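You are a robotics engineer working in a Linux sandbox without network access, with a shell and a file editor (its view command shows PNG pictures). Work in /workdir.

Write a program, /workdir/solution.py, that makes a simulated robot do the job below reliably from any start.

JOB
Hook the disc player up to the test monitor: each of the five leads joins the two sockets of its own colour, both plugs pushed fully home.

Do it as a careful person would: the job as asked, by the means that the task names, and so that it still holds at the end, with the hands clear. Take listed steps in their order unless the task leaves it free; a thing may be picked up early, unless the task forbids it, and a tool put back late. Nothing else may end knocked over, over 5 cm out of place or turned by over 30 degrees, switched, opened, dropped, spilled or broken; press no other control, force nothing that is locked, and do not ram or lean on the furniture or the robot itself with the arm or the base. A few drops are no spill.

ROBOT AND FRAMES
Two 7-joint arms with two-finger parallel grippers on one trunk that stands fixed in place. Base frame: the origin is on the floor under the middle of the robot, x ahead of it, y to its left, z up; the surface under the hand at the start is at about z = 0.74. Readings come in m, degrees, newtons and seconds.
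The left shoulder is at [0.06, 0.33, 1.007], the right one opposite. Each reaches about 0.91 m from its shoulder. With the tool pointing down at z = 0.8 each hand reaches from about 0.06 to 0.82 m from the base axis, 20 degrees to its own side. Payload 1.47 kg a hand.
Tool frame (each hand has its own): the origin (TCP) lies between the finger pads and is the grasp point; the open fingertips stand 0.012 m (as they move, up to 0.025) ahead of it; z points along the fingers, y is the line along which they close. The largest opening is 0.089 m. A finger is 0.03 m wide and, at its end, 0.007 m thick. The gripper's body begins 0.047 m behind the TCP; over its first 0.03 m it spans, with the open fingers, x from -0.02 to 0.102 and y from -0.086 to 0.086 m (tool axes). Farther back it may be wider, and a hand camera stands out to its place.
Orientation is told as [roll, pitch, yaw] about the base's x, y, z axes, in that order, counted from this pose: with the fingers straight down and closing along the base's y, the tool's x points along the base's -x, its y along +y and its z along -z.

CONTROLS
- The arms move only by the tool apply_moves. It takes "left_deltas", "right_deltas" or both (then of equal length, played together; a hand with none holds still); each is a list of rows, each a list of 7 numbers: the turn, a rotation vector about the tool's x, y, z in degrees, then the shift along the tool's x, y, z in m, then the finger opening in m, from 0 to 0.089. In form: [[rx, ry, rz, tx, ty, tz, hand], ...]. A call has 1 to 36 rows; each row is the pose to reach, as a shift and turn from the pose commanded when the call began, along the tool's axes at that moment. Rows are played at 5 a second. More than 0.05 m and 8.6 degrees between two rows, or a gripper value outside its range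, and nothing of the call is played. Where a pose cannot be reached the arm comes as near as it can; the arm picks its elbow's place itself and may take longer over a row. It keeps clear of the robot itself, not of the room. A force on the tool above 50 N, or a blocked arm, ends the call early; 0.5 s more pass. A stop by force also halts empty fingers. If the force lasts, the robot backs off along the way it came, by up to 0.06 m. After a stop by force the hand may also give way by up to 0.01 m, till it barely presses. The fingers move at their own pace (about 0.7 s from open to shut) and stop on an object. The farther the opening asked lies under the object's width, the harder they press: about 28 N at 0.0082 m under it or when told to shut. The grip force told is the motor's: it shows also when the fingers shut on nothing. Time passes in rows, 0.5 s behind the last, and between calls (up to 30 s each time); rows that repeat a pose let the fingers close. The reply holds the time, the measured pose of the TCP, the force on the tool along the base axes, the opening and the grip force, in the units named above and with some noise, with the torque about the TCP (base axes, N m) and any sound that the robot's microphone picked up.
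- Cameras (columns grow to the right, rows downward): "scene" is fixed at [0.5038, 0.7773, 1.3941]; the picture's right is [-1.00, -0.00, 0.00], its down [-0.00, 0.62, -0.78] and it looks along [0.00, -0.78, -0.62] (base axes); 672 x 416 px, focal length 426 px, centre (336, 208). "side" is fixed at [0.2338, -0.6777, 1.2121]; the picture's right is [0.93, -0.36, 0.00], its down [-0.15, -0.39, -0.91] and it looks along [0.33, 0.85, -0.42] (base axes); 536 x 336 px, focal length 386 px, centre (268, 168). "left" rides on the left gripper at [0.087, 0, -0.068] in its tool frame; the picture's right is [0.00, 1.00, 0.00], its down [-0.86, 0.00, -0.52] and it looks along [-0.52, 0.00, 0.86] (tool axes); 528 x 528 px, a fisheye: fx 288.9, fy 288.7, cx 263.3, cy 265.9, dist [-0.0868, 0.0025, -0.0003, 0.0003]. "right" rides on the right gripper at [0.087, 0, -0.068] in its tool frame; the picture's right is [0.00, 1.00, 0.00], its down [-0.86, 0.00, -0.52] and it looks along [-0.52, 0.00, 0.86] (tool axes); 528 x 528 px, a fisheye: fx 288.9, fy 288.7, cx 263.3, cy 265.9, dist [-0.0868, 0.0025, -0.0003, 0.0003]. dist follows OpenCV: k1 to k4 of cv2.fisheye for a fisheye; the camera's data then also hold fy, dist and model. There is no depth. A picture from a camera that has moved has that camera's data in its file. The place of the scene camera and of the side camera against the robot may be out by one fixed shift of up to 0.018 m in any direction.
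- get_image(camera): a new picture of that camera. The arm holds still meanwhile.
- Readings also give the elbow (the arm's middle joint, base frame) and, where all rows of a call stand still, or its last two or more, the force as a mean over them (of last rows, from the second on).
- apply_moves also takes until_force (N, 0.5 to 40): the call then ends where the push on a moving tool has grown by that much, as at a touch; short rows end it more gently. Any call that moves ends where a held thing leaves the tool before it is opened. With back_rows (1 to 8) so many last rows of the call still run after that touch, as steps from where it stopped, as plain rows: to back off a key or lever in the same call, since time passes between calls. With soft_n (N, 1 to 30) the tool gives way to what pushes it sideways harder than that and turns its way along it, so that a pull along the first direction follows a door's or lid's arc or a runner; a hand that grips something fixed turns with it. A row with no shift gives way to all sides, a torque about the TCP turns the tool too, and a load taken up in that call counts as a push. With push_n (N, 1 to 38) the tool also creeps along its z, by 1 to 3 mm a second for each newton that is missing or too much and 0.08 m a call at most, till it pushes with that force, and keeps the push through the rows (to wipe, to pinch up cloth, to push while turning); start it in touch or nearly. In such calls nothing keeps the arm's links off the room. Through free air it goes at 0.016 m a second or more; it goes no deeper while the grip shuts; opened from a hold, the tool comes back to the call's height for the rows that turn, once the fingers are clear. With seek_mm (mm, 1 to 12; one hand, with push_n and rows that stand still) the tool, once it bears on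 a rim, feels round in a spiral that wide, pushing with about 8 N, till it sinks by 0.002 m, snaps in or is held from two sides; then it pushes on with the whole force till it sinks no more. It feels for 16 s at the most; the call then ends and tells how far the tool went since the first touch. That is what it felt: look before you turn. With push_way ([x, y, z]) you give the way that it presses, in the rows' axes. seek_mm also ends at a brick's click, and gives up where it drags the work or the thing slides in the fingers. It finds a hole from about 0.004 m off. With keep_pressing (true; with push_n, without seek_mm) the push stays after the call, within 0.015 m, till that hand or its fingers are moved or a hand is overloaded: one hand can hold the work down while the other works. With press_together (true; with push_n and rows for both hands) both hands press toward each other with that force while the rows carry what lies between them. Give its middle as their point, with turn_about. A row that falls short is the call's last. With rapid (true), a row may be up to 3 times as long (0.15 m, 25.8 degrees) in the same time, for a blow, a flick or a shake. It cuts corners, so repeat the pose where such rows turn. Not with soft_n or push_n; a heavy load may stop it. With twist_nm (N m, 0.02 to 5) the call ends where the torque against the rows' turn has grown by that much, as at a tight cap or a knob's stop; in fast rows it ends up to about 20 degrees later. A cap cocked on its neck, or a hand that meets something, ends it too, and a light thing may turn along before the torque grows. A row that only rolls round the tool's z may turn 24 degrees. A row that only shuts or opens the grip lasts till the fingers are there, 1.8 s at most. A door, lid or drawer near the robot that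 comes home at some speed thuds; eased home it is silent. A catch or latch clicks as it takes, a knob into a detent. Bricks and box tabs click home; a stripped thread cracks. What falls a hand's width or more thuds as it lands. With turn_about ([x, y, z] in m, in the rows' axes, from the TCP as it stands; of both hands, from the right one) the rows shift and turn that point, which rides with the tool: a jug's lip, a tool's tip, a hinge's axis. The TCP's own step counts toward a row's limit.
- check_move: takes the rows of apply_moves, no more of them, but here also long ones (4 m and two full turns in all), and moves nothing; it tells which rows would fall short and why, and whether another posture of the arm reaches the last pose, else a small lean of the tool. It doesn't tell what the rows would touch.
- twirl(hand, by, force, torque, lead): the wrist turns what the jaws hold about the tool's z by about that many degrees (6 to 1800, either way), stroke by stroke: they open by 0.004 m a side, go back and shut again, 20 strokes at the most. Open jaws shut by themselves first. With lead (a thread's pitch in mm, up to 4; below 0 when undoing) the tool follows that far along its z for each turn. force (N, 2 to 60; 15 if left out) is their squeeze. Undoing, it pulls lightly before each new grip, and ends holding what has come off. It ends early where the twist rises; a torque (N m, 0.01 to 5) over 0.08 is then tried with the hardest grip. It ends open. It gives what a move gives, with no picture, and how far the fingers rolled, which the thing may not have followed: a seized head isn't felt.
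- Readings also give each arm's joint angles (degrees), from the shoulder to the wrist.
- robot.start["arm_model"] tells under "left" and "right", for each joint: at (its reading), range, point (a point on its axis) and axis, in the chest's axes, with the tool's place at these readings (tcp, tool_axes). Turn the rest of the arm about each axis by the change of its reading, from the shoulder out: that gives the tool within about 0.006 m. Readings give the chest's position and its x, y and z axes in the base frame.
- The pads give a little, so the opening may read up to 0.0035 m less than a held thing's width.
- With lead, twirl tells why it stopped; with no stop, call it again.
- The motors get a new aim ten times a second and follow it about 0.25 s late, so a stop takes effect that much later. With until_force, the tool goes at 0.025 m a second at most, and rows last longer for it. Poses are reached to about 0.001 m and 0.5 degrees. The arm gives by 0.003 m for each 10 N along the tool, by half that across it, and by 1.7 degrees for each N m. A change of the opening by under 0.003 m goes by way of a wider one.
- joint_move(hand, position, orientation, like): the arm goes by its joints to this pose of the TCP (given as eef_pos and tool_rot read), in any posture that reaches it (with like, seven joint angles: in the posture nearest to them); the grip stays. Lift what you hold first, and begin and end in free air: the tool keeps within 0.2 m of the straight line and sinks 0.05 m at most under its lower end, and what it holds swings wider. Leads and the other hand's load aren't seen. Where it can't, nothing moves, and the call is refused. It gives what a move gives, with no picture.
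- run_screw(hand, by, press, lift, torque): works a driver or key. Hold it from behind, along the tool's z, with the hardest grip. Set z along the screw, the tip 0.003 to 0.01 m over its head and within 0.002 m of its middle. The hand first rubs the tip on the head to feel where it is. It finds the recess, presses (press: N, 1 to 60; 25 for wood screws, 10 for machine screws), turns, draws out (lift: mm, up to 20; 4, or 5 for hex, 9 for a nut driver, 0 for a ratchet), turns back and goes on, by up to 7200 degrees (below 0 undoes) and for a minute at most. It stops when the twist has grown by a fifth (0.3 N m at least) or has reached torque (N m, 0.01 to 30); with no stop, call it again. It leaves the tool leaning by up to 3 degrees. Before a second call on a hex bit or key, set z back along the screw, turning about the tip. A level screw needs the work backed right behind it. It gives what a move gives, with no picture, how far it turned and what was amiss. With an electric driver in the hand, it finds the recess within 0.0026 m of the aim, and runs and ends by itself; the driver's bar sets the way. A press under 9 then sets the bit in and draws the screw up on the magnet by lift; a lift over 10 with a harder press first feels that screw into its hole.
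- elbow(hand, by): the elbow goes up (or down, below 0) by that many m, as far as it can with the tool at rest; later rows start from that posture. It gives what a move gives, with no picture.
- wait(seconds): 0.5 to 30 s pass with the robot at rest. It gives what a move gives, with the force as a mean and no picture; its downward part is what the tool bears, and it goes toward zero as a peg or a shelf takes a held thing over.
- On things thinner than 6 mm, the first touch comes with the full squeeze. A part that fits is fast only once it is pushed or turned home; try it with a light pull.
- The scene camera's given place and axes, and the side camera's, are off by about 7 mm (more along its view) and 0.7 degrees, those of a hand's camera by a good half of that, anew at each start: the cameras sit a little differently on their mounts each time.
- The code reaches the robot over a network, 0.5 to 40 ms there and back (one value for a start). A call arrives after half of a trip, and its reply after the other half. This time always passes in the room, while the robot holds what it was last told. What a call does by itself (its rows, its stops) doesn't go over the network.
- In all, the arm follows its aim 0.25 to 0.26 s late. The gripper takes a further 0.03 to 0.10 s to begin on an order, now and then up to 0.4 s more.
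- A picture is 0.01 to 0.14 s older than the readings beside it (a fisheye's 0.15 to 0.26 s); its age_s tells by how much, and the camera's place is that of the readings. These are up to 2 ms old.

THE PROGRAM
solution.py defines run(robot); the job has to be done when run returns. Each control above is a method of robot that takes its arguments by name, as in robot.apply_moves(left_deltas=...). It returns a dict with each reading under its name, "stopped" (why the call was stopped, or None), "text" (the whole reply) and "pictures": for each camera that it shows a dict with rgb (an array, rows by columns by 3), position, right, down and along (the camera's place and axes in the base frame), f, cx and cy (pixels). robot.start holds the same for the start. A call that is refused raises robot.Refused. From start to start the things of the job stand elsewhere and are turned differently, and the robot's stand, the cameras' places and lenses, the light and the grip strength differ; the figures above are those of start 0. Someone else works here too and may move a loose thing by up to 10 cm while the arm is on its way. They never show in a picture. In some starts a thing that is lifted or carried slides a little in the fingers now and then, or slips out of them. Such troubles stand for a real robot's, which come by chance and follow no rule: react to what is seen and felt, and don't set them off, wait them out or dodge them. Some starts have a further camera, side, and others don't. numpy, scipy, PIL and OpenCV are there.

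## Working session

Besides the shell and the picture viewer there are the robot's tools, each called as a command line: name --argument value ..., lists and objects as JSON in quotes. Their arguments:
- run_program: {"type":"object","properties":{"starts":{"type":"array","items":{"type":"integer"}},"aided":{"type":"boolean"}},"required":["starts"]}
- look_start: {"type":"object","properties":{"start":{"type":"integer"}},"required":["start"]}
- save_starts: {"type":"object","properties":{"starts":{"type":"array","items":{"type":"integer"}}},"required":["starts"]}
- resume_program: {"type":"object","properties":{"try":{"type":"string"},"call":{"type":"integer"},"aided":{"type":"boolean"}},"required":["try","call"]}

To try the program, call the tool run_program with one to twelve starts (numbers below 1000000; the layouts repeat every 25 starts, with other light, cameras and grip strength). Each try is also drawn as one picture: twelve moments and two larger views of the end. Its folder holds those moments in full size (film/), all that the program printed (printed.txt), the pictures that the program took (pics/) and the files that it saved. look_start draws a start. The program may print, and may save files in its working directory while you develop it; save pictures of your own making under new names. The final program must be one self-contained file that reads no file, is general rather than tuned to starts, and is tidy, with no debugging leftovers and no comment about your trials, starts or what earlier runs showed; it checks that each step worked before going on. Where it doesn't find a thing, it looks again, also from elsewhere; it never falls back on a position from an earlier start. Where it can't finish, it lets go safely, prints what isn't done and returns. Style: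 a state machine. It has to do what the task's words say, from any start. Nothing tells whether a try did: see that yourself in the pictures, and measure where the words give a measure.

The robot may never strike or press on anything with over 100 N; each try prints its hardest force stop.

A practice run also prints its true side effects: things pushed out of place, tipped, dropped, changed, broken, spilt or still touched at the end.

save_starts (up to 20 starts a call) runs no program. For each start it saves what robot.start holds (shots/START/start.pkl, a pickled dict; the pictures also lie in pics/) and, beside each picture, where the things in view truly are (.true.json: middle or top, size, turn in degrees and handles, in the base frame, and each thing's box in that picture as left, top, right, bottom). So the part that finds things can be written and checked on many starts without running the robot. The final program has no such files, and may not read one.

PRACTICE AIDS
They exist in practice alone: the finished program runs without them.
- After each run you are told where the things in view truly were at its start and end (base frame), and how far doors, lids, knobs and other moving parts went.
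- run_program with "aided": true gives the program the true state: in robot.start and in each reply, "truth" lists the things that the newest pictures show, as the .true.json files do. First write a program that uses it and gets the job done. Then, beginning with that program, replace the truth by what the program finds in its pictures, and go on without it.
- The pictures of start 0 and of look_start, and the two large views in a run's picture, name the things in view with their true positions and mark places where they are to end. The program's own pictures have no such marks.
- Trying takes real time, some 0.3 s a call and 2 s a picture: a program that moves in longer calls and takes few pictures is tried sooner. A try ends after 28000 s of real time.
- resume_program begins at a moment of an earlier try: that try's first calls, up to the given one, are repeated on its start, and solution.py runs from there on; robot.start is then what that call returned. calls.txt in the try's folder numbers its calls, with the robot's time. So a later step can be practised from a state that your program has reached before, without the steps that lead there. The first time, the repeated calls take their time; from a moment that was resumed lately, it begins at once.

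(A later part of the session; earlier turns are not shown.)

run_program --starts '[55,59,72,73,74,75,76,77,79,82,83,86]' --aided true

```text
start 55: the program ran to its end; ended at 705 s after 412 calls; force stops 0; side effects: none; picture: runs/018_start55/film.png
truly, at the start (base frame, m): red phono lead middle [0.424, 0.102, 0.743]; red plug middle [0.444, 0.352, 0.746], turned 7.0 degrees; red plug middle [0.409, -0.149, 0.746], turned 11.0 degrees; white phono lead middle [0.503, 0.155, 0.743]; white plug middle [0.511, 0.407, 0.746], turned 14.0 degrees; white plug middle [0.501, -0.096, 0.746], turned 10.0 degrees; green phono lead middle [0.565, 0.077, 0.744]; green plug middle [0.575, 0.328, 0.746], turned 0.0 degrees; green plug middle [0.575, -0.174, 0.746], turned -179.0 degrees; orange phono lead middle [0.56, 0.188, 0.743]; orange plug middle [0.546, 0.43, 0.746], turned 145.0 degrees; orange plug middle [0.599, -0.055, 0.746], turned 140.0 degrees; blue phono lead middle [0.644, 0.16, 0.743]; blue plug middle [0.659, 0.411, 0.746], turned 8.0 degrees; blue plug middle [0.635, -0.091, 0.746], turned 17.0 degrees; blue damper middle [0.503, 0.526, 0.753], turned -90.0 degrees
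truly, at the end (base frame, m): red phono lead middle [0.577, 0.131, 0.762]; red plug middle [0.677, 0.3, 0.772], turned 157.0 degrees; red plug middle [0.681, -0.046, 0.772], turned -35.0 degrees; white phono lead middle [0.557, 0.18, 0.755]; white plug middle [0.679, 0.267, 0.772], turned 94.0 degrees; white plug middle [0.696, 0.085, 0.772], turned 82.0 degrees; green phono lead middle [0.578, 0.2, 0.751]; green plug middle [0.673, 0.366, 0.772], turned -87.0 degrees; green plug middle [0.692, 0.052, 0.772], turned -95.0 degrees; orange phono lead middle [0.567, 0.157, 0.753]; orange plug middle [0.68, 0.234, 0.772], turned 143.0 degrees; orange plug middle [0.689, 0.02, 0.772], turned 83.0 degrees; blue phono lead middle [0.581, 0.166, 0.752]; blue plug middle [0.675, 0.333, 0.772], turned 90.0 degrees; blue plug middle [0.685, -0.013, 0.772], turned -95.0 degrees; blue damper middle [0.503, 0.526, 0.753], turned -90.0 degrees
All five leads are home at both ends.
sim 704.9 real 1707 {'FIND_UNITS': 1, 'CALIBRATE': 1, 'PLAN': 20, 'TAKE_CABLE': 2, 'LAY_DOWN': 2, 'TAKE_PLUG': 17, 'CARRY': 10, 'INSERT': 10, 'RELEASE': 10, 'CHECK': 1}

start 59: the program ran to its end; ended at 539 s after 311 calls; force stops 0; side effects: none; picture: runs/018_start59/film.png
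truly, at the start (base frame, m): red phono lead middle [0.436, 0.029, 0.743]; red plug middle [0.473, 0.278, 0.746], turned 3.0 degrees; red plug middle [0.405, -0.22, 0.746], turned 7.0 degrees; white phono lead middle [0.479, -0.051, 0.743]; white plug middle [0.522, 0.197, 0.746], turned 10.0 degrees; white plug middle [0.442, -0.3, 0.746], turned 5.0 degrees; green phono lead middle [0.651, -0.033, 0.743]; green plug middle [0.65, 0.219, 0.746], turned 18.0 degrees; green plug middle [0.657, -0.284, 0.746], turned 13.0 degrees; orange phono lead middle [0.562, 0.017, 0.744]; orange plug middle [0.607, 0.261, 0.746], turned 0.0 degrees; orange plug middle [0.559, -0.233, 0.746], turned 9.0 degrees; blue phono lead middle [0.589, 0.061, 0.743]; blue plug middle [0.561, 0.31, 0.746], turned 17.0 degrees; blue plug middle [0.622, -0.188, 0.746], turned 21.0 degrees
truly, at the end (base frame, m): red phono lead middle [0.589, 0.008, 0.759]; red plug middle [0.685, 0.187, 0.772], turned -90.0 degrees; red plug middle [0.699, -0.16, 0.772], turned -42.0 degrees; white phono lead middle [0.567, 0.073, 0.755]; white plug middle [0.69, 0.155, 0.772], turned 151.0 degrees; white plug middle [0.699, -0.028, 0.772], turned 89.0 degrees; green phono lead middle [0.582, 0.077, 0.753]; green plug middle [0.675, 0.252, 0.772], turned -95.0 degrees; green plug middle [0.699, -0.061, 0.772], turned 44.0 degrees; orange phono lead middle [0.58, 0.019, 0.76]; orange plug middle [0.696, 0.122, 0.772], turned 18.0 degrees; orange plug middle [0.699, -0.094, 0.772], turned 91.0 degrees; blue phono lead middle [0.59, 0.047, 0.752]; blue plug middle [0.68, 0.22, 0.772], turned -137.0 degrees; blue plug middle [0.699, -0.127, 0.772], turned -17.0 degrees; blue damper middle [0.503, 0.426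, 0.753], turned -90.0 degrees
All five leads are home at both ends.
sim 538.7 real 1462 {'FIND_UNITS': 1, 'CALIBRATE': 1, 'PLAN': 12, 'TAKE_PLUG': 10, 'CARRY': 10, 'INSERT': 10, 'RELEASE': 10, 'TAKE_CABLE': 1, 'LAY_DOWN': 1, 'CHECK': 1}

start 72: the program ran to its end; ended at 551 s after 320 calls; force stops 0; side effects: none; picture: runs/018_start72/film.png
truly, at the start (base frame, m): red phono lead middle [0.466, 0.097, 0.744]; red plug middle [0.456, 0.347, 0.746], turned 42.0 degrees; red plug middle [0.48, -0.153, 0.746], turned 49.0 degrees; white phono lead middle [0.476, 0.045, 0.743]; white plug middle [0.509, 0.294, 0.746], turned 1.0 degrees; white plug middle [0.446, -0.205, 0.746], turned 3.0 degrees; green phono lead middle [0.578, -0.004, 0.743]; green plug middle [0.659, 0.228, 0.747], turned 78.0 degrees; green plug middle [0.53, -0.248, 0.746], turned -5.0 degrees; orange phono lead middle [0.617, 0.001, 0.744]; orange plug middle [0.599, 0.251, 0.746], turned 5.0 degrees; orange plug middle [0.645, -0.249, 0.746], turned 49.0 degrees; blue phono lead middle [0.64, 0.128, 0.743]; blue plug middle [0.613, 0.377, 0.746], turned 13.0 degrees; blue plug middle [0.67, -0.121, 0.746], turned 35.0 degrees
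truly, at the end (base frame, m): red phono lead middle [0.596, 0.079, 0.759]; red plug middle [0.698, 0.253, 0.772], turned 92.0 degrees; red plug middle [0.691, -0.101, 0.771], turned 83.0 degrees; white phono lead middle [0.57, 0.134, 0.755]; white plug middle [0.698, 0.221, 0.772], turned 91.0 degrees; white plug middle [0.699, 0.031, 0.772], turned 84.0 degrees; green phono lead middle [0.604, 0.146, 0.76]; green plug middle [0.697, 0.319, 0.772], turned -89.0 degrees; green plug middle [0.697, -0.002, 0.772], turned 88.0 degrees; orange phono lead middle [0.601, 0.065, 0.754]; orange plug middle [0.699, 0.188, 0.772], turned 91.0 degrees; orange plug middle [0.695, -0.035, 0.772], turned 89.0 degrees; blue phono lead middle [0.601, 0.117, 0.754]; blue plug middle [0.697, 0.286, 0.772], turned -89.0 degrees; blue plug middle [0.693, -0.068, 0.772], turned -93.0 degrees; blue damper middle [0.503, 0.476, 0.753], turned -90.0 degrees
All five leads are home at both ends.
sim 550.6 real 1499 {'FIND_UNITS': 1, 'CALIBRATE': 1, 'PLAN': 11, 'TAKE_PLUG': 10, 'CARRY': 10, 'INSERT': 10, 'RELEASE': 11, 'RESEAT': 1, 'CHECK': 1}

start 73: the program ran to its end; ended at 541 s after 297 calls; force stops 0; side effects: none; picture: runs/018_start73/film.png
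truly, at the start (base frame, m): red phono lead middle [0.411, -0.115, 0.743]; red plug middle [0.382, 0.135, 0.746], turned 18.0 degrees; red plug middle [0.445, -0.364, 0.746], turned 22.0 degrees; white phono lead middle [0.472, 0.017, 0.743]; white plug middle [0.436, 0.266, 0.746], turned 28.0 degrees; white plug middle [0.514, -0.231, 0.746], turned 24.0 degrees; green phono lead middle [0.594, -0.069, 0.744]; green plug middle [0.619, 0.176, 0.746], turned 74.0 degrees; green plug middle [0.577, -0.318, 0.746], turned 4.0 degrees; orange phono lead middle [0.593, 0.027, 0.743]; orange plug middle [0.581, 0.276, 0.746], turned 9.0 degrees; orange plug middle [0.604, -0.221, 0.746], turned 153.0 degrees; blue phono lead middle [0.637, 0.005, 0.743]; blue plug middle [0.638, 0.257, 0.746], turned 8.0 degrees; blue plug middle [0.641, -0.246, 0.746], turned 15.0 degrees; blue damper middle [0.503, 0.376, 0.753], turned -90.0 degrees
truly, at the end (base frame, m): red phono lead middle [0.579, -0.04, 0.76]; red plug middle [0.68, 0.129, 0.772], turned 155.0 degrees; red plug middle [0.693, -0.202, 0.772], turned -14.0 degrees; white phono lead middle [0.56, 0.012, 0.755]; white plug middle [0.686, 0.097, 0.772], turned -93.0 degrees; white plug middle [0.697, -0.07, 0.772], turned -73.0 degrees; green phono lead middle [0.569, 0.038, 0.752]; green plug middle [0.668, 0.194, 0.772], turned -80.0 degrees; green plug middle [0.696, -0.103, 0.772], turned -91.0 degrees; orange phono lead middle [0.574, -0.011, 0.754]; orange plug middle [0.691, 0.064, 0.772], turned 138.0 degrees; orange plug middle [0.695, -0.136, 0.772], turned 88.0 degrees; blue phono lead middle [0.579, -0.006, 0.752]; blue plug middle [0.674, 0.162, 0.772], turned -80.0 degrees; blue plug middle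 [0.694, -0.169, 0.772], turned -45.0 degrees; blue damper middle [0.503, 0.376, 0.753], turned -90.0 degrees
All five leads are home at both ends.
sim 541.1 real 1456 {'FIND_UNITS': 1, 'CALIBRATE': 1, 'PLAN': 11, 'TAKE_PLUG': 10, 'CARRY': 10, 'INSERT': 10, 'RELEASE': 10, 'CHECK': 1}

start 74: the program ran to its end; ended at 594 s after 331 calls; force stops 0; side effects: none; picture: runs/018_start74/film.png
truly, at the start (base frame, m): red phono lead middle [0.457, -0.057, 0.743]; red plug middle [0.429, 0.193, 0.746], turned 18.0 degrees; red plug middle [0.491, -0.306, 0.746], turned 22.0 degrees; white phono lead middle [0.498, 0.081, 0.743]; white plug middle [0.488, 0.333, 0.746], turned 22.0 degrees; white plug middle [0.514, -0.17, 0.746], turned 18.0 degrees; green phono lead middle [0.605, -0.032, 0.743]; green plug middle [0.614, 0.219, 0.746], turned 16.0 degrees; green plug middle [0.602, -0.284, 0.746], turned 11.0 degrees; orange phono lead middle [0.549, -0.021, 0.743]; orange plug middle [0.572, 0.229, 0.746], turned 5.0 degrees; orange plug middle [0.531, -0.272, 0.746], turned 14.0 degrees; blue phono lead middle [0.694, 0.137, 0.743]; blue plug middle [0.761, 0.379, 0.746], turned -22.0 degrees; blue plug middle [0.633, -0.107, 0.746], turned 49.0 degrees
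truly, at the end (base frame, m): red phono lead middle [0.585, 0.0, 0.758]; red plug middle [0.683, 0.174, 0.772], turned 108.0 degrees; red plug middle [0.694, -0.165, 0.772], turned 93.0 degrees; white phono lead middle [0.558, 0.054, 0.755]; white plug middle [0.689, 0.141, 0.772], turned -112.0 degrees; white plug middle [0.687, -0.034, 0.772], turned -27.0 degrees; green phono lead middle [0.575, 0.068, 0.752]; green plug middle [0.672, 0.239, 0.772], turned 101.0 degrees; green plug middle [0.688, -0.067, 0.772], turned -86.0 degrees; orange phono lead middle [0.568, 0.014, 0.753]; orange plug middle [0.695, 0.109, 0.772], turned -130.0 degrees; orange plug middle [0.69, -0.1, 0.772], turned -58.0 degrees; blue phono lead middle [0.583, 0.028, 0.757]; blue plug middle [0.678, 0.206, 0.772], turned -80.0 degrees; blue plug middle [0.692, -0.132, 0.772], turned -48.0 degrees; blue damper middle [0.503, 0.426, 0.753], turned -90.0 degrees
All five leads are home at both ends.
sim 593.8 real 1625 {'FIND_UNITS': 1, 'CALIBRATE': 1, 'PLAN': 12, 'TAKE_PLUG': 11, 'CARRY': 10, 'INSERT': 10, 'RELEASE': 10, 'LAY_DOWN': 2, 'TIP_UNIT': 1, 'CHECK': 1}

start 75: the program ran to its end; ended at 519 s after 297 calls; force stops 0; side effects: none; picture: runs/018_start75/film.png
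truly, at the start (base frame, m): red phono lead middle [0.446, 0.116, 0.744]; red plug middle [0.428, 0.367, 0.746], turned 9.0 degrees; red plug middle [0.505, -0.126, 0.747], turned 112.0 degrees; white phono lead middle [0.433, -0.009, 0.743]; white plug middle [0.412, 0.237, 0.746], turned 16.0 degrees; white plug middle [0.484, -0.252, 0.746], turned 44.0 degrees; green phono lead middle [0.487, 0.06, 0.743]; green plug middle [0.551, 0.303, 0.746], turned 1.0 degrees; green plug middle [0.433, -0.185, 0.747], turned 75.0 degrees; orange phono lead middle [0.521, 0.031, 0.744]; orange plug middle [0.486, 0.274, 0.746], turned 8.0 degrees; orange plug middle [0.581, -0.21, 0.746], turned -180.0 degrees; blue phono lead middle [0.645, 0.139, 0.743]; blue plug middle [0.632, 0.39, 0.746], turned 14.0 degrees; blue plug middle [0.662, -0.112, 0.746], turned 23.0 degrees; blue damper middle [0.503, 0.476, 0.753], turned -90.0 degrees
truly, at the end (base frame, m): red phono lead middle [0.576, 0.051, 0.758]; red plug middle [0.678, 0.227, 0.772], turned -81.0 degrees; red plug middle [0.68, -0.112, 0.772], turned -92.0 degrees; white phono lead middle [0.553, 0.106, 0.757]; white plug middle [0.683, 0.195, 0.772], turned 77.0 degrees; white plug middle [0.684, 0.02, 0.772], turned 85.0 degrees; green phono lead middle [0.563, 0.138, 0.755]; green plug middle [0.668, 0.293, 0.772], turned 135.0 degrees; green plug middle [0.683, -0.013, 0.772], turned 87.0 degrees; orange phono lead middle [0.558, 0.06, 0.753]; orange plug middle [0.688, 0.162, 0.772], turned -178.0 degrees; orange plug middle [0.682, -0.046, 0.772], turned -64.0 degrees; blue phono lead middle [0.574, 0.089, 0.753]; blue plug middle [0.673, 0.26, 0.772], turned -158.0 degrees; blue plug middle [0.681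, -0.078, 0.772], turned -91.0 degrees; blue damper middle [0.503, 0.476, 0.753], turned -90.0 degrees
All five leads are home at both ends.
sim 519.4 real 1382 {'FIND_UNITS': 1, 'CALIBRATE': 1, 'PLAN': 11, 'TAKE_PLUG': 10, 'CARRY': 10, 'INSERT': 10, 'RELEASE': 10, 'CHECK': 1}

start 76: the program ran to its end; ended at 1113 s after 760 calls; force stops 0; side effects: none; picture: runs/018_start76/film.png
truly, at the start (base frame, m): red phono lead middle [0.423, 0.048, 0.743]; red plug middle [0.395, 0.298, 0.746], turned 18.0 degrees; red plug middle [0.456, -0.201, 0.746], turned 22.0 degrees; white phono lead middle [0.509, 0.112, 0.743]; white plug middle [0.496, 0.363, 0.746], turned 18.0 degrees; white plug middle [0.527, -0.139, 0.746], turned 14.0 degrees; green phono lead middle [0.552, 0.172, 0.743]; green plug middle [0.559, 0.423, 0.746], turned 8.0 degrees; green plug middle [0.558, -0.079, 0.746], turned 12.0 degrees; orange phono lead middle [0.59, 0.087, 0.744]; orange plug middle [0.587, 0.337, 0.746], turned 163.0 degrees; orange plug middle [0.581, -0.163, 0.746], turned 173.0 degrees; blue phono lead middle [0.639, 0.161, 0.743]; blue plug middle [0.65, 0.413, 0.746], turned 9.0 degrees; blue plug middle [0.634, -0.09, 0.746], turned 18.0 degrees; blue damper middle [0.503, 0.526, 0.753], turned -90.0 degrees
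truly, at the end (base frame, m): red phono lead middle [0.475, 0.104, 0.748]; red plug middle [0.395, 0.33, 0.747], turned -177.0 degrees; red plug middle [0.655, -0.043, 0.772], turned -33.0 degrees; white phono lead middle [0.552, 0.188, 0.754]; white plug middle [0.697, 0.257, 0.772], turned 118.0 degrees; white plug middle [0.664, 0.089, 0.772], turned -93.0 degrees; green phono lead middle [0.537, 0.22, 0.748]; green plug middle [0.559, 0.457, 0.746], turned 166.0 degrees; green plug middle [0.662, 0.056, 0.772], turned 85.0 degrees; orange phono lead middle [0.582, 0.136, 0.751]; orange plug middle [0.572, 0.354, 0.747], turned 23.0 degrees; orange plug middle [0.659, 0.023, 0.772], turned -94.0 degrees; blue phono lead middle [0.582, 0.173, 0.749]; blue plug middle [0.652, 0.404, 0.747], turned -17.0 degrees; blue plug middle [0.656, -0.01, 0.772], turned -93.0 degrees; blue damper middle [0.503, 0.526, 0.753], turned -90.0 degrees
er than a row can; nothing moved
A call was refused: row 1 steps farther than a row can; nothing moved
A call was refused: row 1 steps farther than a row can; nothing moved
A call was refused: row 1 steps farther than a row can; nothing moved
A call was refused: row 1 steps farther than a row can; nothing moved
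A call was refused: row 1 steps farther than a row can; nothing moved
A call was refused: row 1 steps farther than a row can; nothing moved
A call was refused: row 1 steps farther than a row can; nothing moved
A call was refused: row 1 steps farther than a row can; nothing moved
A call was refused: row 1 steps farther than a row can; nothing moved
A call was refused: row 1 steps farther than a row can; nothing moved
A call was refused: row 1 steps farther than a row can; nothing moved
A call was refused: row 1 steps farther than a row can; nothing moved
A call was refused: row 1 steps farther than a row can; nothing moved
A call was refused: row 1 steps farther than a row can; nothing moved
A call was refused: row 1 steps farther than a row can; nothing moved
A call was refused: row 1 steps farther than a row can; nothing moved
A call was refused: row 1 steps farther than a row can; nothing moved
A call was refused: row 1 steps farther than a row can; nothing moved
A call was refused: row 1 steps farther than a row can; nothing moved
A call was refused: row 1 steps farther than a row can; nothing moved
A call was refused: row 1 steps farther than a row can; nothing moved
A call was refused: row 1 steps farther than a row can; nothing moved
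A call was refused: row 1 steps farther than a row can; nothing moved
A call was refused: row 1 steps farther than a row can; nothing moved
A call was refused: row 1 steps farther than a row can; nothing moved
A call was refused: row 1 steps farther than a row can; nothing moved
A call was refused: row 1 steps farther than a row can; nothing moved
A call was refused: row 1 steps farther than a row can; nothing moved
A call was refused: row 1 steps farther than a row can; nothing moved
A call was refused: row 1 steps farther than a row can; nothing moved
DEV CAP
Not done: the red lead is not home in the player.
Not done: the orange lead is not home in the player.
Not done: the green lead is not home in the player.
Not done: the blue lead is not home in the player.
sim 1113.1 real 2110 {'FIND_UNITS': 1, 'CALIBRATE': 1, 'PLAN': 59, 'TAKE_PLUG': 31, 'CARRY': 6, 'INSERT': 6, 'RELEASE': 6, 'TAKE_CABLE': 26, 'CHECK': 1}

start 77: the program ran to its end; ended at 499 s after 296 calls; force stops 0; side effects: none; picture: runs/018_start77/film.png
truly, at the start (base frame, m): red phono lead middle [0.46, -0.065, 0.743]; red plug middle [0.414, 0.183, 0.746], turned 24.0 degrees; red plug middle [0.476, -0.315, 0.746], turned 25.0 degrees; white phono lead middle [0.486, 0.022, 0.743]; white plug middle [0.469, 0.273, 0.746], turned 166.0 degrees; white plug middle [0.503, -0.229, 0.746], turned 4.0 degrees; green phono lead middle [0.517, 0.007, 0.743]; green plug middle [0.509, 0.248, 0.746], turned 146.0 degrees; green plug middle [0.537, -0.233, 0.746], turned 156.0 degrees; orange phono lead middle [0.495, -0.039, 0.745]; orange plug middle [0.535, 0.202, 0.746], turned 147.0 degrees; orange plug middle [0.514, -0.288, 0.746], turned 2.0 degrees; blue phono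 lead middle [0.631, 0.044, 0.743]; blue plug middle [0.611, 0.295, 0.746], turned 16.0 degrees; blue plug middle [0.657, -0.206, 0.746], turned 25.0 degrees; blue damper middle [0.503, 0.376, 0.753], turned -90.0 degrees
truly, at the end (base frame, m): red phono lead middle [0.582, -0.046, 0.76]; red plug middle [0.67, 0.132, 0.772], turned -102.0 degrees; red plug middle [0.695, -0.214, 0.772], turned -62.0 degrees; white phono lead middle [0.552, 0.009, 0.754]; white plug middle [0.672, 0.099, 0.772], turned -165.0 degrees; white plug middle [0.69, -0.082, 0.772], turned -44.0 degrees; green phono lead middle [0.569, 0.038, 0.754]; green plug middle [0.665, 0.198, 0.772], turned 163.0 degrees; green plug middle [0.691, -0.115, 0.772], turned -56.0 degrees; orange phono lead middle [0.558, -0.039, 0.753]; orange plug middle [0.675, 0.066, 0.772], turned -144.0 degrees; orange plug middle [0.692, -0.148, 0.772], turned -20.0 degrees; blue phono lead middle [0.582, -0.011, 0.753]; blue plug middle [0.667, 0.165, 0.772], turned 130.0 degrees; blue plug middle [0.693, -0.181, 0.772], turned 91.0 degrees; blue damper middle [0.503, 0.376, 0.753], turned -90.0 degrees
All five leads are home at both ends.
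sim 498.9 real 1256 {'FIND_UNITS': 1, 'CALIBRATE': 1, 'PLAN': 11, 'TAKE_PLUG': 10, 'CARRY': 10, 'INSERT': 10, 'RELEASE': 10, 'CHECK': 1}

start 79: the program ran to its end; ended at 512 s after 297 calls; force stops 0; side effects: none; picture: runs/018_start79/film.png
truly, at the start (base frame, m): red phono lead middle [0.417, -0.136, 0.743]; red plug middle [0.365, 0.11, 0.746], turned 23.0 degrees; red plug middle [0.473, -0.381, 0.746], turned 27.0 degrees; white phono lead middle [0.616, -0.114, 0.744]; white plug middle [0.664, 0.132, 0.746], turned -12.0 degrees; white plug middle [0.589, -0.364, 0.746], turned 172.0 degrees; green phono lead middle [0.558, 0.056, 0.743]; green plug middle [0.569, 0.307, 0.746], turned 15.0 degrees; green plug middle [0.553, -0.196, 0.746], turned 11.0 degrees; orange phono lead middle [0.589, 0.012, 0.743]; orange plug middle [0.6, 0.263, 0.746], turned 7.0 degrees; orange plug middle [0.583, -0.24, 0.746], turned 14.0 degrees; blue phono lead middle [0.626, -0.025, 0.743]; blue plug middle [0.639, 0.225, 0.746], turned 6.0 degrees; blue plug middle [0.619, -0.274, 0.746], turned 13.0 degrees; blue damper middle [0.503, 0.376, 0.753], turned -90.0 degrees
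truly, at the end (base frame, m): red phono lead middle [0.576, -0.015, 0.761]; red plug middle [0.687, 0.149, 0.772], turned 103.0 degrees; red plug middle [0.668, -0.196, 0.772], turned 23.0 degrees; white phono lead middle [0.602, -0.015, 0.754]; white plug middle [0.687, 0.116, 0.772], turned 89.0 degrees; white plug middle [0.683, -0.065, 0.772], turned -97.0 degrees; green phono lead middle [0.573, 0.064, 0.758]; green plug middle [0.688, 0.214, 0.772], turned 90.0 degrees; green plug middle [0.679, -0.098, 0.772], turned -90.0 degrees; orange phono lead middle [0.559, 0.0, 0.754]; orange plug middle [0.686, 0.083, 0.772], turned 108.0 degrees; orange plug middle [0.676, -0.13, 0.772], turned -19.0 degrees; blue phono lead middle [0.59, 0.021, 0.755]; blue plug middle [0.688, 0.182, 0.772], turned 90.0 degrees; blue plug middle [0.672, -0.163, 0.772], turned 2.0 degrees; blue damper middle [0.503, 0.376, 0.753], turned -90.0 degrees
All five leads are home at both ends.
sim 512.4 real 1284 {'FIND_UNITS': 1, 'CALIBRATE': 1, 'PLAN': 11, 'TAKE_PLUG': 10, 'CARRY': 10, 'INSERT': 10, 'RELEASE': 10, 'CHECK': 1}

start 82: the program ran to its end; ended at 511 s after 300 calls; force stops 0; side effects: none; picture: runs/018_start82/film.png
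truly, at the start (base frame, m): red phono lead middle [0.513, 0.035, 0.743]; red plug middle [0.461, 0.277, 0.746], turned 164.0 degrees; red plug middle [0.575, -0.206, 0.746], turned 33.0 degrees; white phono lead middle [0.49, 0.2, 0.744]; white plug middle [0.468, 0.449, 0.746], turned 12.0 degrees; white plug middle [0.497, -0.048, 0.747], turned 83.0 degrees; green phono lead middle [0.623, 0.063, 0.743]; green plug middle [0.569, 0.305, 0.747], turned 104.0 degrees; green plug middle [0.665, -0.18, 0.746], turned 160.0 degrees; orange phono lead middle [0.586, 0.18, 0.743]; orange plug middle [0.606, 0.431, 0.746], turned 3.0 degrees; orange plug middle [0.572, -0.071, 0.746], turned 23.0 degrees; blue phono lead middle [0.625, 0.124, 0.744]; blue plug middle [0.651, 0.374, 0.746], turned 20.0 degrees; blue plug middle [0.606, -0.126, 0.746], turned 1.0 degrees; blue damper middle [0.503, 0.526, 0.753], turned -90.0 degrees
truly, at the end (base frame, m): red phono lead middle [0.584, 0.118, 0.763]; red plug middle [0.694, 0.29, 0.772], turned 123.0 degrees; red plug middle [0.673, -0.057, 0.772], turned 77.0 degrees; white phono lead middle [0.553, 0.177, 0.755]; white plug middle [0.695, 0.257, 0.772], turned 148.0 degrees; white plug middle [0.666, 0.075, 0.772], turned 94.0 degrees; green phono lead middle [0.61, 0.192, 0.76]; green plug middle [0.692, 0.356, 0.772], turned -76.0 degrees; green plug middle [0.668, 0.042, 0.772], turned 91.0 degrees; orange phono lead middle [0.56, 0.132, 0.753]; orange plug middle [0.696, 0.224, 0.772], turned 106.0 degrees; orange plug middle [0.67, 0.009, 0.772], turned 93.0 degrees; blue phono lead middle [0.594, 0.156, 0.754]; blue plug middle [0.693, 0.323, 0.772], turned -117.0 degrees; blue plug middle [0.671, -0.024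, 0.772], turned -10.0 degrees; blue damper middle [0.503, 0.526, 0.753], turned -90.0 degrees
All five leads are home at both ends.
sim 510.7 real 1350 {'FIND_UNITS': 1, 'CALIBRATE': 1, 'PLAN': 11, 'TAKE_PLUG': 10, 'CARRY': 10, 'INSERT': 10, 'RELEASE': 10, 'CHECK': 1}

start 83: the program ran to its end; ended at 513 s after 301 calls; force stops 0; side effects: none; picture: runs/018_start83/film.png
truly, at the start (base frame, m): red phono lead middle [0.479, -0.035, 0.744]; red plug middle [0.474, 0.21, 0.746], turned 77.0 degrees; red plug middle [0.538, -0.278, 0.746], turned 11.0 degrees; white phono lead middle [0.46, 0.106, 0.743]; white plug middle [0.422, 0.35, 0.746], turned 34.0 degrees; white plug middle [0.472, -0.134, 0.746], turned 88.0 degrees; green phono lead middle [0.541, 0.118, 0.743]; green plug middle [0.525, 0.369, 0.746], turned 21.0 degrees; green plug middle [0.562, -0.133, 0.746], turned 17.0 degrees; orange phono lead middle [0.597, 0.132, 0.743]; orange plug middle [0.595, 0.383, 0.746], turned 11.0 degrees; orange plug middle [0.604, -0.12, 0.746], turned 19.0 degrees; blue phono lead middle [0.659, 0.139, 0.743]; blue plug middle [0.674, 0.39, 0.746], turned 8.0 degrees; blue plug middle [0.648, -0.112, 0.746], turned 17.0 degrees; blue damper middle [0.503, 0.476, 0.753], turned -90.0 degrees
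truly, at the end (base frame, m): red phono lead middle [0.598, 0.067, 0.759]; red plug middle [0.702, 0.24, 0.772], turned -143.0 degrees; red plug middle [0.694, -0.106, 0.772], turned -54.0 degrees; white phono lead middle [0.57, 0.137, 0.756]; white plug middle [0.702, 0.207, 0.772], turned -90.0 degrees; white plug middle [0.689, 0.026, 0.772], turned -92.0 degrees; green phono lead middle [0.588, 0.154, 0.755]; green plug middle [0.702, 0.306, 0.772], turned 91.0 degrees; green plug middle [0.69, -0.008, 0.772], turned 88.0 degrees; orange phono lead middle [0.573, 0.081, 0.752]; orange plug middle [0.702, 0.174, 0.772], turned 109.0 degrees; orange plug middle [0.692, -0.04, 0.772], turned 91.0 degrees; blue phono lead middle [0.6, 0.103, 0.753]; blue plug middle [0.702, 0.273, 0.772], turned -177.0 degrees; blue plug middle [0.693, -0.073, 0.772], turned 79.0 degrees; blue damper middle [0.503, 0.476, 0.753], turned -90.0 degrees
All five leads are home at both ends.
sim 513.2 real 1350 {'FIND_UNITS': 1, 'CALIBRATE': 1, 'PLAN': 11, 'TAKE_PLUG': 10, 'CARRY': 10, 'INSERT': 10, 'RELEASE': 10, 'CHECK': 1}

start 86: the program ran to its end; ended at 552 s after 326 calls; force stops 0; side effects: none; picture: runs/018_start86/film.png
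truly, at the start (base frame, m): red phono lead middle [0.594, 0.098, 0.743]; red plug middle [0.653, 0.338, 0.746], turned 8.0 degrees; red plug middle [0.558, -0.146, 0.746], turned 14.0 degrees; white phono lead middle [0.599, 0.109, 0.745]; white plug middle [0.608, 0.356, 0.746], turned 168.0 degrees; white plug middle [0.609, -0.138, 0.746], turned -1.0 degrees; green phono lead middle [0.503, 0.176, 0.743]; green plug middle [0.537, 0.426, 0.746], turned 10.0 degrees; green plug middle [0.474, -0.073, 0.746], turned 6.0 degrees; orange phono lead middle [0.611, 0.081, 0.745]; orange plug middle [0.579, 0.325, 0.746], turned -2.0 degrees; orange plug middle [0.677, -0.16, 0.746], turned -171.0 degrees; blue phono lead middle [0.66, 0.178, 0.743]; blue plug middle [0.674, 0.429, 0.746], turned 0.0 degrees; blue plug middle [0.627, -0.069, 0.747], turned 83.0 degrees; test monitor middle [0.771, 0.07, 0.844], turned -94.0 degrees
truly, at the end (base frame, m): red phono lead middle [0.581, 0.185, 0.756]; red plug middle [0.696, 0.35, 0.772], turned 89.0 degrees; red plug middle [0.669, 0.011, 0.772], turned 84.0 degrees; white phono lead middle [0.614, 0.179, 0.757]; white plug middle [0.695, 0.317, 0.772], turned -91.0 degrees; white plug middle [0.678, 0.142, 0.772], turned 86.0 degrees; green phono lead middle [0.576, 0.272, 0.754]; green plug middle [0.698, 0.416, 0.772], turned -68.0 degrees; green plug middle [0.676, 0.11, 0.772], turned -90.0 degrees; orange phono lead middle [0.614, 0.14, 0.76]; orange plug middle [0.694, 0.284, 0.772], turned 79.0 degrees; orange plug middle [0.673, 0.077, 0.772], turned -93.0 degrees; blue phono lead middle [0.585, 0.223, 0.752]; blue plug middle [0.697, 0.383, 0.772], turned -105.0 degrees; blue plug middle [0.671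, 0.044, 0.772], turned 83.0 degrees; blue damper middle [0.503, 0.576, 0.753], turned -90.0 degrees
All five leads are home at both ends.
sim 551.7 real 1535 {'FIND_UNITS': 1, 'CALIBRATE': 1, 'PLAN': 12, 'TAKE_PLUG': 11, 'CARRY': 11, 'INSERT': 11, 'RELEASE': 10, 'LAY_DOWN': 1, 'CHECK': 1}
```

```bash
cd /workdir; python3 lg.py 018_start76 | cut -c1-150 | head -12; n=$(grep -n '^STATE TAKE_PLUG' runs/018_start76/log.txt | sed -n 7p | cut -d: -f1); sed -n "$((n-9)),$((n+12))p" runs/018_start76/log.txt | cut -c1-230; echo; python3 lg.py 018_start55 | cut -c1-190; for s in 72 86; do python3 lg.py 018_start$s | grep 'NOTE\|BACK\|GIVE\|RESEAT' | cut -c1-330; done
```

```text
#21 v13 blue r 0.634 -0.082 0.746 -90 0.000 0.000 (18,046,14.0) L2.9F9 v15 d-3 d-1 !STOP(#41) <NOTE sought [ 9.6038 -2.4316 -0.471 ] #41 v15> d10 seat
#47 v18 orange r 0.580 -0.158 0.746 -90 0.000 10 (25,046,) L-0.1F5 v20 d-2 d-2 !STOP(#68) <NOTE sought [ 6.9466 -2.8105 -0.3181] #68 v20> d7 seat -0.3
#76 v23 orange l 0.578 0.344 0.746 102 0.000 -0.000 (25,046,)
#85 v26 orange l 0.578 0.344 0.746 102 0.000 -0.000 (25,046,)
#94 v29 green r 0.560 -0.074 0.746 -84 0.000 10 (25,046,) L-0.2F6 v31 d-3 d-3 !STOP(#115) <NOTE sought [ 5.4465 -3.051  -0.5404] #115 v31> d5 seat -0.
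#125 v34 orange l 0.574 0.352 0.746 114 0.000 -0.000 (25,046,)
#133 v37 orange l 0.574 0.352 0.746 114 0.000 -0.000 (25,046,)
#142 v40 white r 0.530 -0.140 0.746 -84 8 10 (25,067,) L1.8F7 v42 d-1 d-1 !STOP(#164) <NOTE sought [ 7.3409 -2.4837 -0.0527] #164 v42> d7 seat -0.37/0
#172 v45 orange l 0.574 0.352 0.746 114 0.000 -0.000 (25,046,)
#181 v48 orange l 0.574 0.352 0.746 114 0.000 -0.000 (25,046,)
#190 v51 white l 0.507 0.424 0.746 66 0.000 -0.000 (25,046,) L10.7F5 <GIVE UP take_plug+32 #202 v52>
   #130 t=208.9 apply {'until_force': 6} l n30 [0.5401, 0.38, 0.9219] [0.0, 0.1, 51.4] F[0.6, -0.1, 1.0] w0.0248 ['left hand out of reach, approached as far as the arm can: row 2 (row 2: joint 7 at its end (1 is at the shoulder); 
   #131 t=209.9 apply {'until_force': 6} l n36 [0.5401, 0.3791, 0.9172] [0.5, 0.1, 51.0] F[0.4, 0.3, 0.0] w0.0248 ['left hand out of reach, approached as far as the arm can: row 2 (row 2: joint 7 at its end (1 is at the shoulder);
   #132 t=212.5 apply  l n10 [0.5119, 0.4081, 0.9998] [-0.2, 0.2, -0.1] F[-0.21, -0.02, 0.17] w0.0248 r n10 [0.5119, -0.0917, 1.0002] [0.2, 0.2, 0.3] F[0.01, 0.23, 0.05] w0.0884 
STATE PLAN
   #133 t=213.6 apply  l n3 [0.5118, 0.408, 0.9999] [0.1, 0.0, 0.0] F[-0.12, 0.18, -0.08] w0.0884 r n3 [0.5121, -0.0928, 1.0003] [-0.2, -0.2, -0.3] F[0.3, -0.16, 0.18] w0.0884 
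   #134 VIEW 36 left real 509 [-131, -90, 53, 108, 77, 124, 118] 1.04
   #135 VIEW 37 right real 512 [-39, 57, 102, 99, -55, 94, -115] 1.18
plugs [('r', [0.456, -0.198], -84.0, 0.99), ('r', [0.396, 0.294], 96.0, 0.98), ('o', [0.574, 0.352], 114.0, 0.99), ('g', [0.566, 0.456], 84.0, 1.0), ('b', [0.654, 0.4], 72.0, 1.0), ('w', [0.528, -0.138], -90.0, 0.98), ('w', [0.498
STEP orange left [0.5735 0.3517 0.7464] 114.0 0 -0.0  None
STATE TAKE_PLUG
   #136 t=219.0 apply  l n19 [0.5399, 0.3829, 0.9274] [0.2, 0.0, 51.7] F[-0.5, -0.3, 0.0] w0.0252 ['left hand out of reach, approached as far as the arm can: row 8 (row 8: joint 7 at its end (1 is at the shoulder); short by 0.009 
   #137 VIEW 38 left real 522 [-129, -102, 56, 111, 90, 125, 175] 0.98
refined [0.5736 0.3533 0.7464] 111.4601 0.932 by [0.0001 0.0016 0.    ]
room (0.025, 0.0046, 0.0)
   #138 t=220.3 apply  l n8 [0.5399, 0.3826, 0.9279] [0.1, 0.1, 51.6] F[-0.8, -0.5, 0.6] w0.0252 ['left hand out of reach, approached as far as the arm can: row 1 (row 1: joint 7 at its end (1 is at the shoulder); short by 0.016 m
   #139 t=221.2 apply {'until_force': 6} l n30 [0.5407, 0.3815, 0.9229] [0.1, 0.0, 51.2] F[-0.7, -0.8, 0.9] w0.0252 ['left hand out of reach, approached as far as the arm can: row 2 (row 2: joint 7 at its end (1 is at the shoulder
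   #140 t=222.4 apply {'until_force': 6} l n36 [0.541, 0.3789, 0.9152] [0.1, 0.0, 51.1] F[-1.0, -0.3, -0.2] w0.0252 ['left hand out of reach, approached as far as the arm can: row 3 (row 3: joint 7 at its end (1 is at the shoulder
   #141 t=224.9 apply  l n10 [0.5122, 0.408, 1.0006] [0.0, 0.0, -0.3] F[-0.01, 0.11, 0.14] w0.0252 r n10 [0.5113, -0.0925, 1.0002] [0.0, 0.1, 0.1] F[-0.01, 0.06, -0.23] w0.0884 
STATE PLAN
   #142 t=226.1 apply  l n3 [0.5117, 0.4073, 0.9992] [0.0, 0.0, 0.2] F[-0.31, -0.27, 0.16] w0.0889 r n3 [0.5119, -0.0917, 1.0003] [0.0, 0.1, 0.1] F[-0.41, -0.11, -0.42] w0.0884 
   #143 VIEW 39 left real 533 [-131, -91, 53, 108, 78, 125, 118] 1.04
   #144 VIEW 40 right real 536 [-39, 57, 101, 99, -55, 94, -115] 1.18


#22 v13 blue l 0.647 0.309 0.744 73 0.000 0.000 CABLE TO 0.537 0.222 73 LAY_DOWN
#35 v16 blue r 0.643 -0.127 0.747 -96 0.000 10 (25,046,) L-0.5F4 v18 d7 seat -0.86/0.96
#63 v21 green r 0.573 -0.173 0.747 -90 8 10 (25,067,) L1.4F6 v23 d6 seat -0.09/0.97
#91 v26 orange l 0.548 0.430 0.747 78 0.000 -0.000 (25,046,) L-0.6F6 v28 d-1 d6 seat -0.65/0.96
#119 v31 orange r 0.600 -0.061 0.747 -90 8 10 (25,067,) L1.5F5 v33 d7 seat 0.43/0.97
#149 v36 white r 0.502 -0.099 0.747 -90 12 15 (25,077,) L2.4F6 v38 d-1 d-1 !STOP(#169) <NOTE sought [ 6.796  -0.3288  1.3524] #169 v38> d7 seat -1.15/0.96
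#178 v41 white l 0.518 0.449 0.747 72 0.000 -0.000 (25,046,) L-0.3F4 v43 d-0 d-1 !STOP(#199) <NOTE sought [ 7.1178  0.8572 -0.1709] #199 v43> d7 seat -0.8/0.97
#207 v46 red r 0.410 -0.149 0.747 -96 0.000 0.000 (25,046,) L-0.4F5 v48 d6 seat -0.4/0.97
#236 v51 red l 0.447 0.351 0.747 96 0.000 -0.000 (25,046,) L-0.5F4 v53 d5 seat -0.49/0.97
#262 v56 blue l 0.572 0.298 0.744 51 0.000 0.000 CABLE TO 0.552 0.298 96 <GIVE UP take_cable+11 #265 v57>
#268 v59 blue l 0.610 0.349 0.747 54 0.000 0.000 PIN TO 0.543 0.390 96 (09,046,) <GIVE UP take_plug+32 #277 v60>
#280 v62 blue l 0.610 0.349 0.747 54 0.000 0.000 PIN TO 0.543 0.390 96 (09,046,) <GIVE UP take_plug+32 #289 v63>
#293 v65 blue l 0.612 0.349 0.747 54 0.000 0.000 PIN TO 0.543 0.390 96 (09,046,) <GIVE UP take_plug+32 #302 v66>
#305 v68 blue l 0.612 0.347 0.747 54 0.000 0.000 PIN TO 0.543 0.390 96 (09,046,) <GIVE UP take_plug+32 #314 v69>
#317 v71 green l 0.598 0.359 0.747 72 0.000 0.000 PIN TO 0.575 0.420 92 (09,046,) <GIVE UP take_plug+32 #326 v72>
#329 v74 green l 0.598 0.361 0.747 72 0.000 0.000 PIN TO 0.575 0.420 92 (09,046,) <GIVE UP take_plug+32 #338 v75>
#341 v77 green l 0.600 0.359 0.747 72 0.000 0.000 PIN TO 0.564 0.400 94 (09,046,) LAY_DOWN
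#355 v80 green l 0.568 0.369 0.747 96 0.000 0.000 (25,046,) L-0.5F7 v82 d5 seat -0.41/0.97
#382 v85 blue l 0.616 0.389 0.747 54 0.000 0.000 (18,046,) L-0.1F3 v87 d6 seat -0.48/0.96 CHECK seat -0.4/0.96 seat -0.49/0.96 seat -0.06/0.97 seat 0.46/0.96 seat -0.79/0.96 seat -0.7/0.96 s
#130 v33 white r 0.447 -0.209 0.747 -96 8 10 (25,067,) L1.5F8 v35 d4 <NOTE no snap [-15.9  -3.8   4.8] #156 v35> <NOTE no snap [-10.3  -1.7   2.9] #157 v35> <NOTE no snap [-4.   0.9 -0.4] #158 v35> <NOTE no snap [-1.4  2.   0.1] #159 v35> <NOTE no snap [3.  3.7 0.5] #160 v35> <NOTE no snap [ 8.2  5.5 -0.4] #161 v35> seat 4.34/0.
#260 v55 red l 0.458 0.343 0.747 102 0.000 -0.000 (25,046,) L-0.5F5 v57 d-6 d1 <NOTE sought [5.9121 3.8645 0.0061] #281 v57> d6 seat -0.53/0.96
#240 v52 blue l 0.683 0.455 0.747 72 0.000 0.000 (18,046,-14.0) L2.5F8 v54 d-6 d-6 !STOP(#261) <NOTE sought [ 3.5612  0.3013 -2.6655] #261 v54> d3 <BACK OUT insert+17 #263 v54> LAY_DOWN
```

```bash
cd /workdir; wc -l src/*.py; cat src/c_rig.py
```

```text
  182 src/a_geometry.py
  486 src/b_vision.py
   82 src/c_rig.py
  351 src/d_plan.py
  591 src/e_job.py
 1692 total
# ---------------------------------------------------------------- arms

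class Rig:
    """The two arms and their cameras, with the newest readings."""
    MOST_ROWS = 36
    ELBOW_HEIGHT = 1.18

    def __init__(self, robot):
        self.robot, self.reading = robot, robot.start
        self.snapped = False  # whether a plug was heard to snap home since this was last cleared
        self.mount = {hand: np.zeros(6) for hand in HANDS}
        self.asked = {hand: min(self.opening(hand), WIDE_OPEN) for hand in HANDS}

    def pose(self, hand):
        turn = Rotation.from_euler("xyz", self.reading[f"{hand}_tool_rot"], degrees=True)
        return Pose.from_axes(self.reading[f"{hand}_eef_pos"], turn.as_matrix() @ TOOL_DOWN, 85 * SIDE[hand])

    def opening(self, hand):
        return float(self.reading[f"{hand}_width"])

    def force(self, hand):
        return np.array(self.reading.get(f"{hand}_mean force", self.reading[f"{hand}_force"]), float)

    def is_at(self, hand, pose):
        now = self.pose(hand)
        return norm(now.at - pose.at) < 0.006 and norm(now.angles - pose.angles) < 2.5

    def look(self, hand):
        picture = self.robot.get_image(camera=hand)["pictures"][hand]
        return View(picture, self.pose(hand), self.opening(hand), self.mount[hand])

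    def play(self, paths, **options):
        """Run each hand through its poses, a row for each.  False if the robot stopped on the way."""
        for first in range(0, max(map(len, paths.values())), self.MOST_ROWS):
            rows = {}
            for hand, poses in paths.items():
                now = self.pose(hand)
                rows[f"{hand}_deltas"] = [
                    [*Rotation.from_matrix(now.axes.T @ pose.axes).as_rotvec(degrees=True).tolist(),
                     *now.to_tool(pose.at).tolist(), self.asked[hand]]
                    for pose in poses[first:first + self.MOST_ROWS]]
            self.reading = self.robot.apply_moves(**rows, **options)
            self.snapped |= any(line.startswith("heard") and "snap" in line
                                for line in self.reading["text"].splitlines())
            if self.reading["stopped"]:
                return False
        return True

    def move_both(self, ways, step=0.045, hold=0, **options):
        """Take each hand through its waypoints in straight lines, then stand for some rows."""
        paths = {}
        for hand, waypoints in ways.items():
            poses = [self.pose(hand)]
            for goal in waypoints:
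                start = poses[-1]
                count = int(np.ceil(max(norm(goal.at - start.at) / step, norm(goal.angles - start.angles) / 7.5, 1)))
                poses += [start.toward(goal, (k + 1) / count) for k in range(count)]
            paths[hand] = poses[1:]
        length = max(map(len, paths.values())) + hold
        return self.play({hand: poses + poses[-1:] * (length - len(poses)) for hand, poses in paths.items()}, **options)

    def move(self, hand, *waypoints, **options):
        return self.move_both({hand: waypoints}, **options)

    def shift(self, hand, by, **options):
        return self.move(hand, self.pose(hand).shifted(by), **options)

    def aim(self, hand, point, place, **options):
        """Shift the tool so that a point in its frame comes to a place."""
        return self.move(hand, self.pose(hand).placed(point, place), **options)

    def ease_arm(self, hand):
        """Lower an elbow that has crept up, which would bring the joints to their ends."""
        excess = self.reading[f"{hand}_elbow"][2] - self.ELBOW_HEIGHT
        if excess > 0.04:
            self.reading = self.robot.elbow(hand=hand, by=-excess)

    def grip(self, hand, opening):
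        self.asked[hand] = opening
        self.play({hand: [self.pose(hand)] * 3})
```

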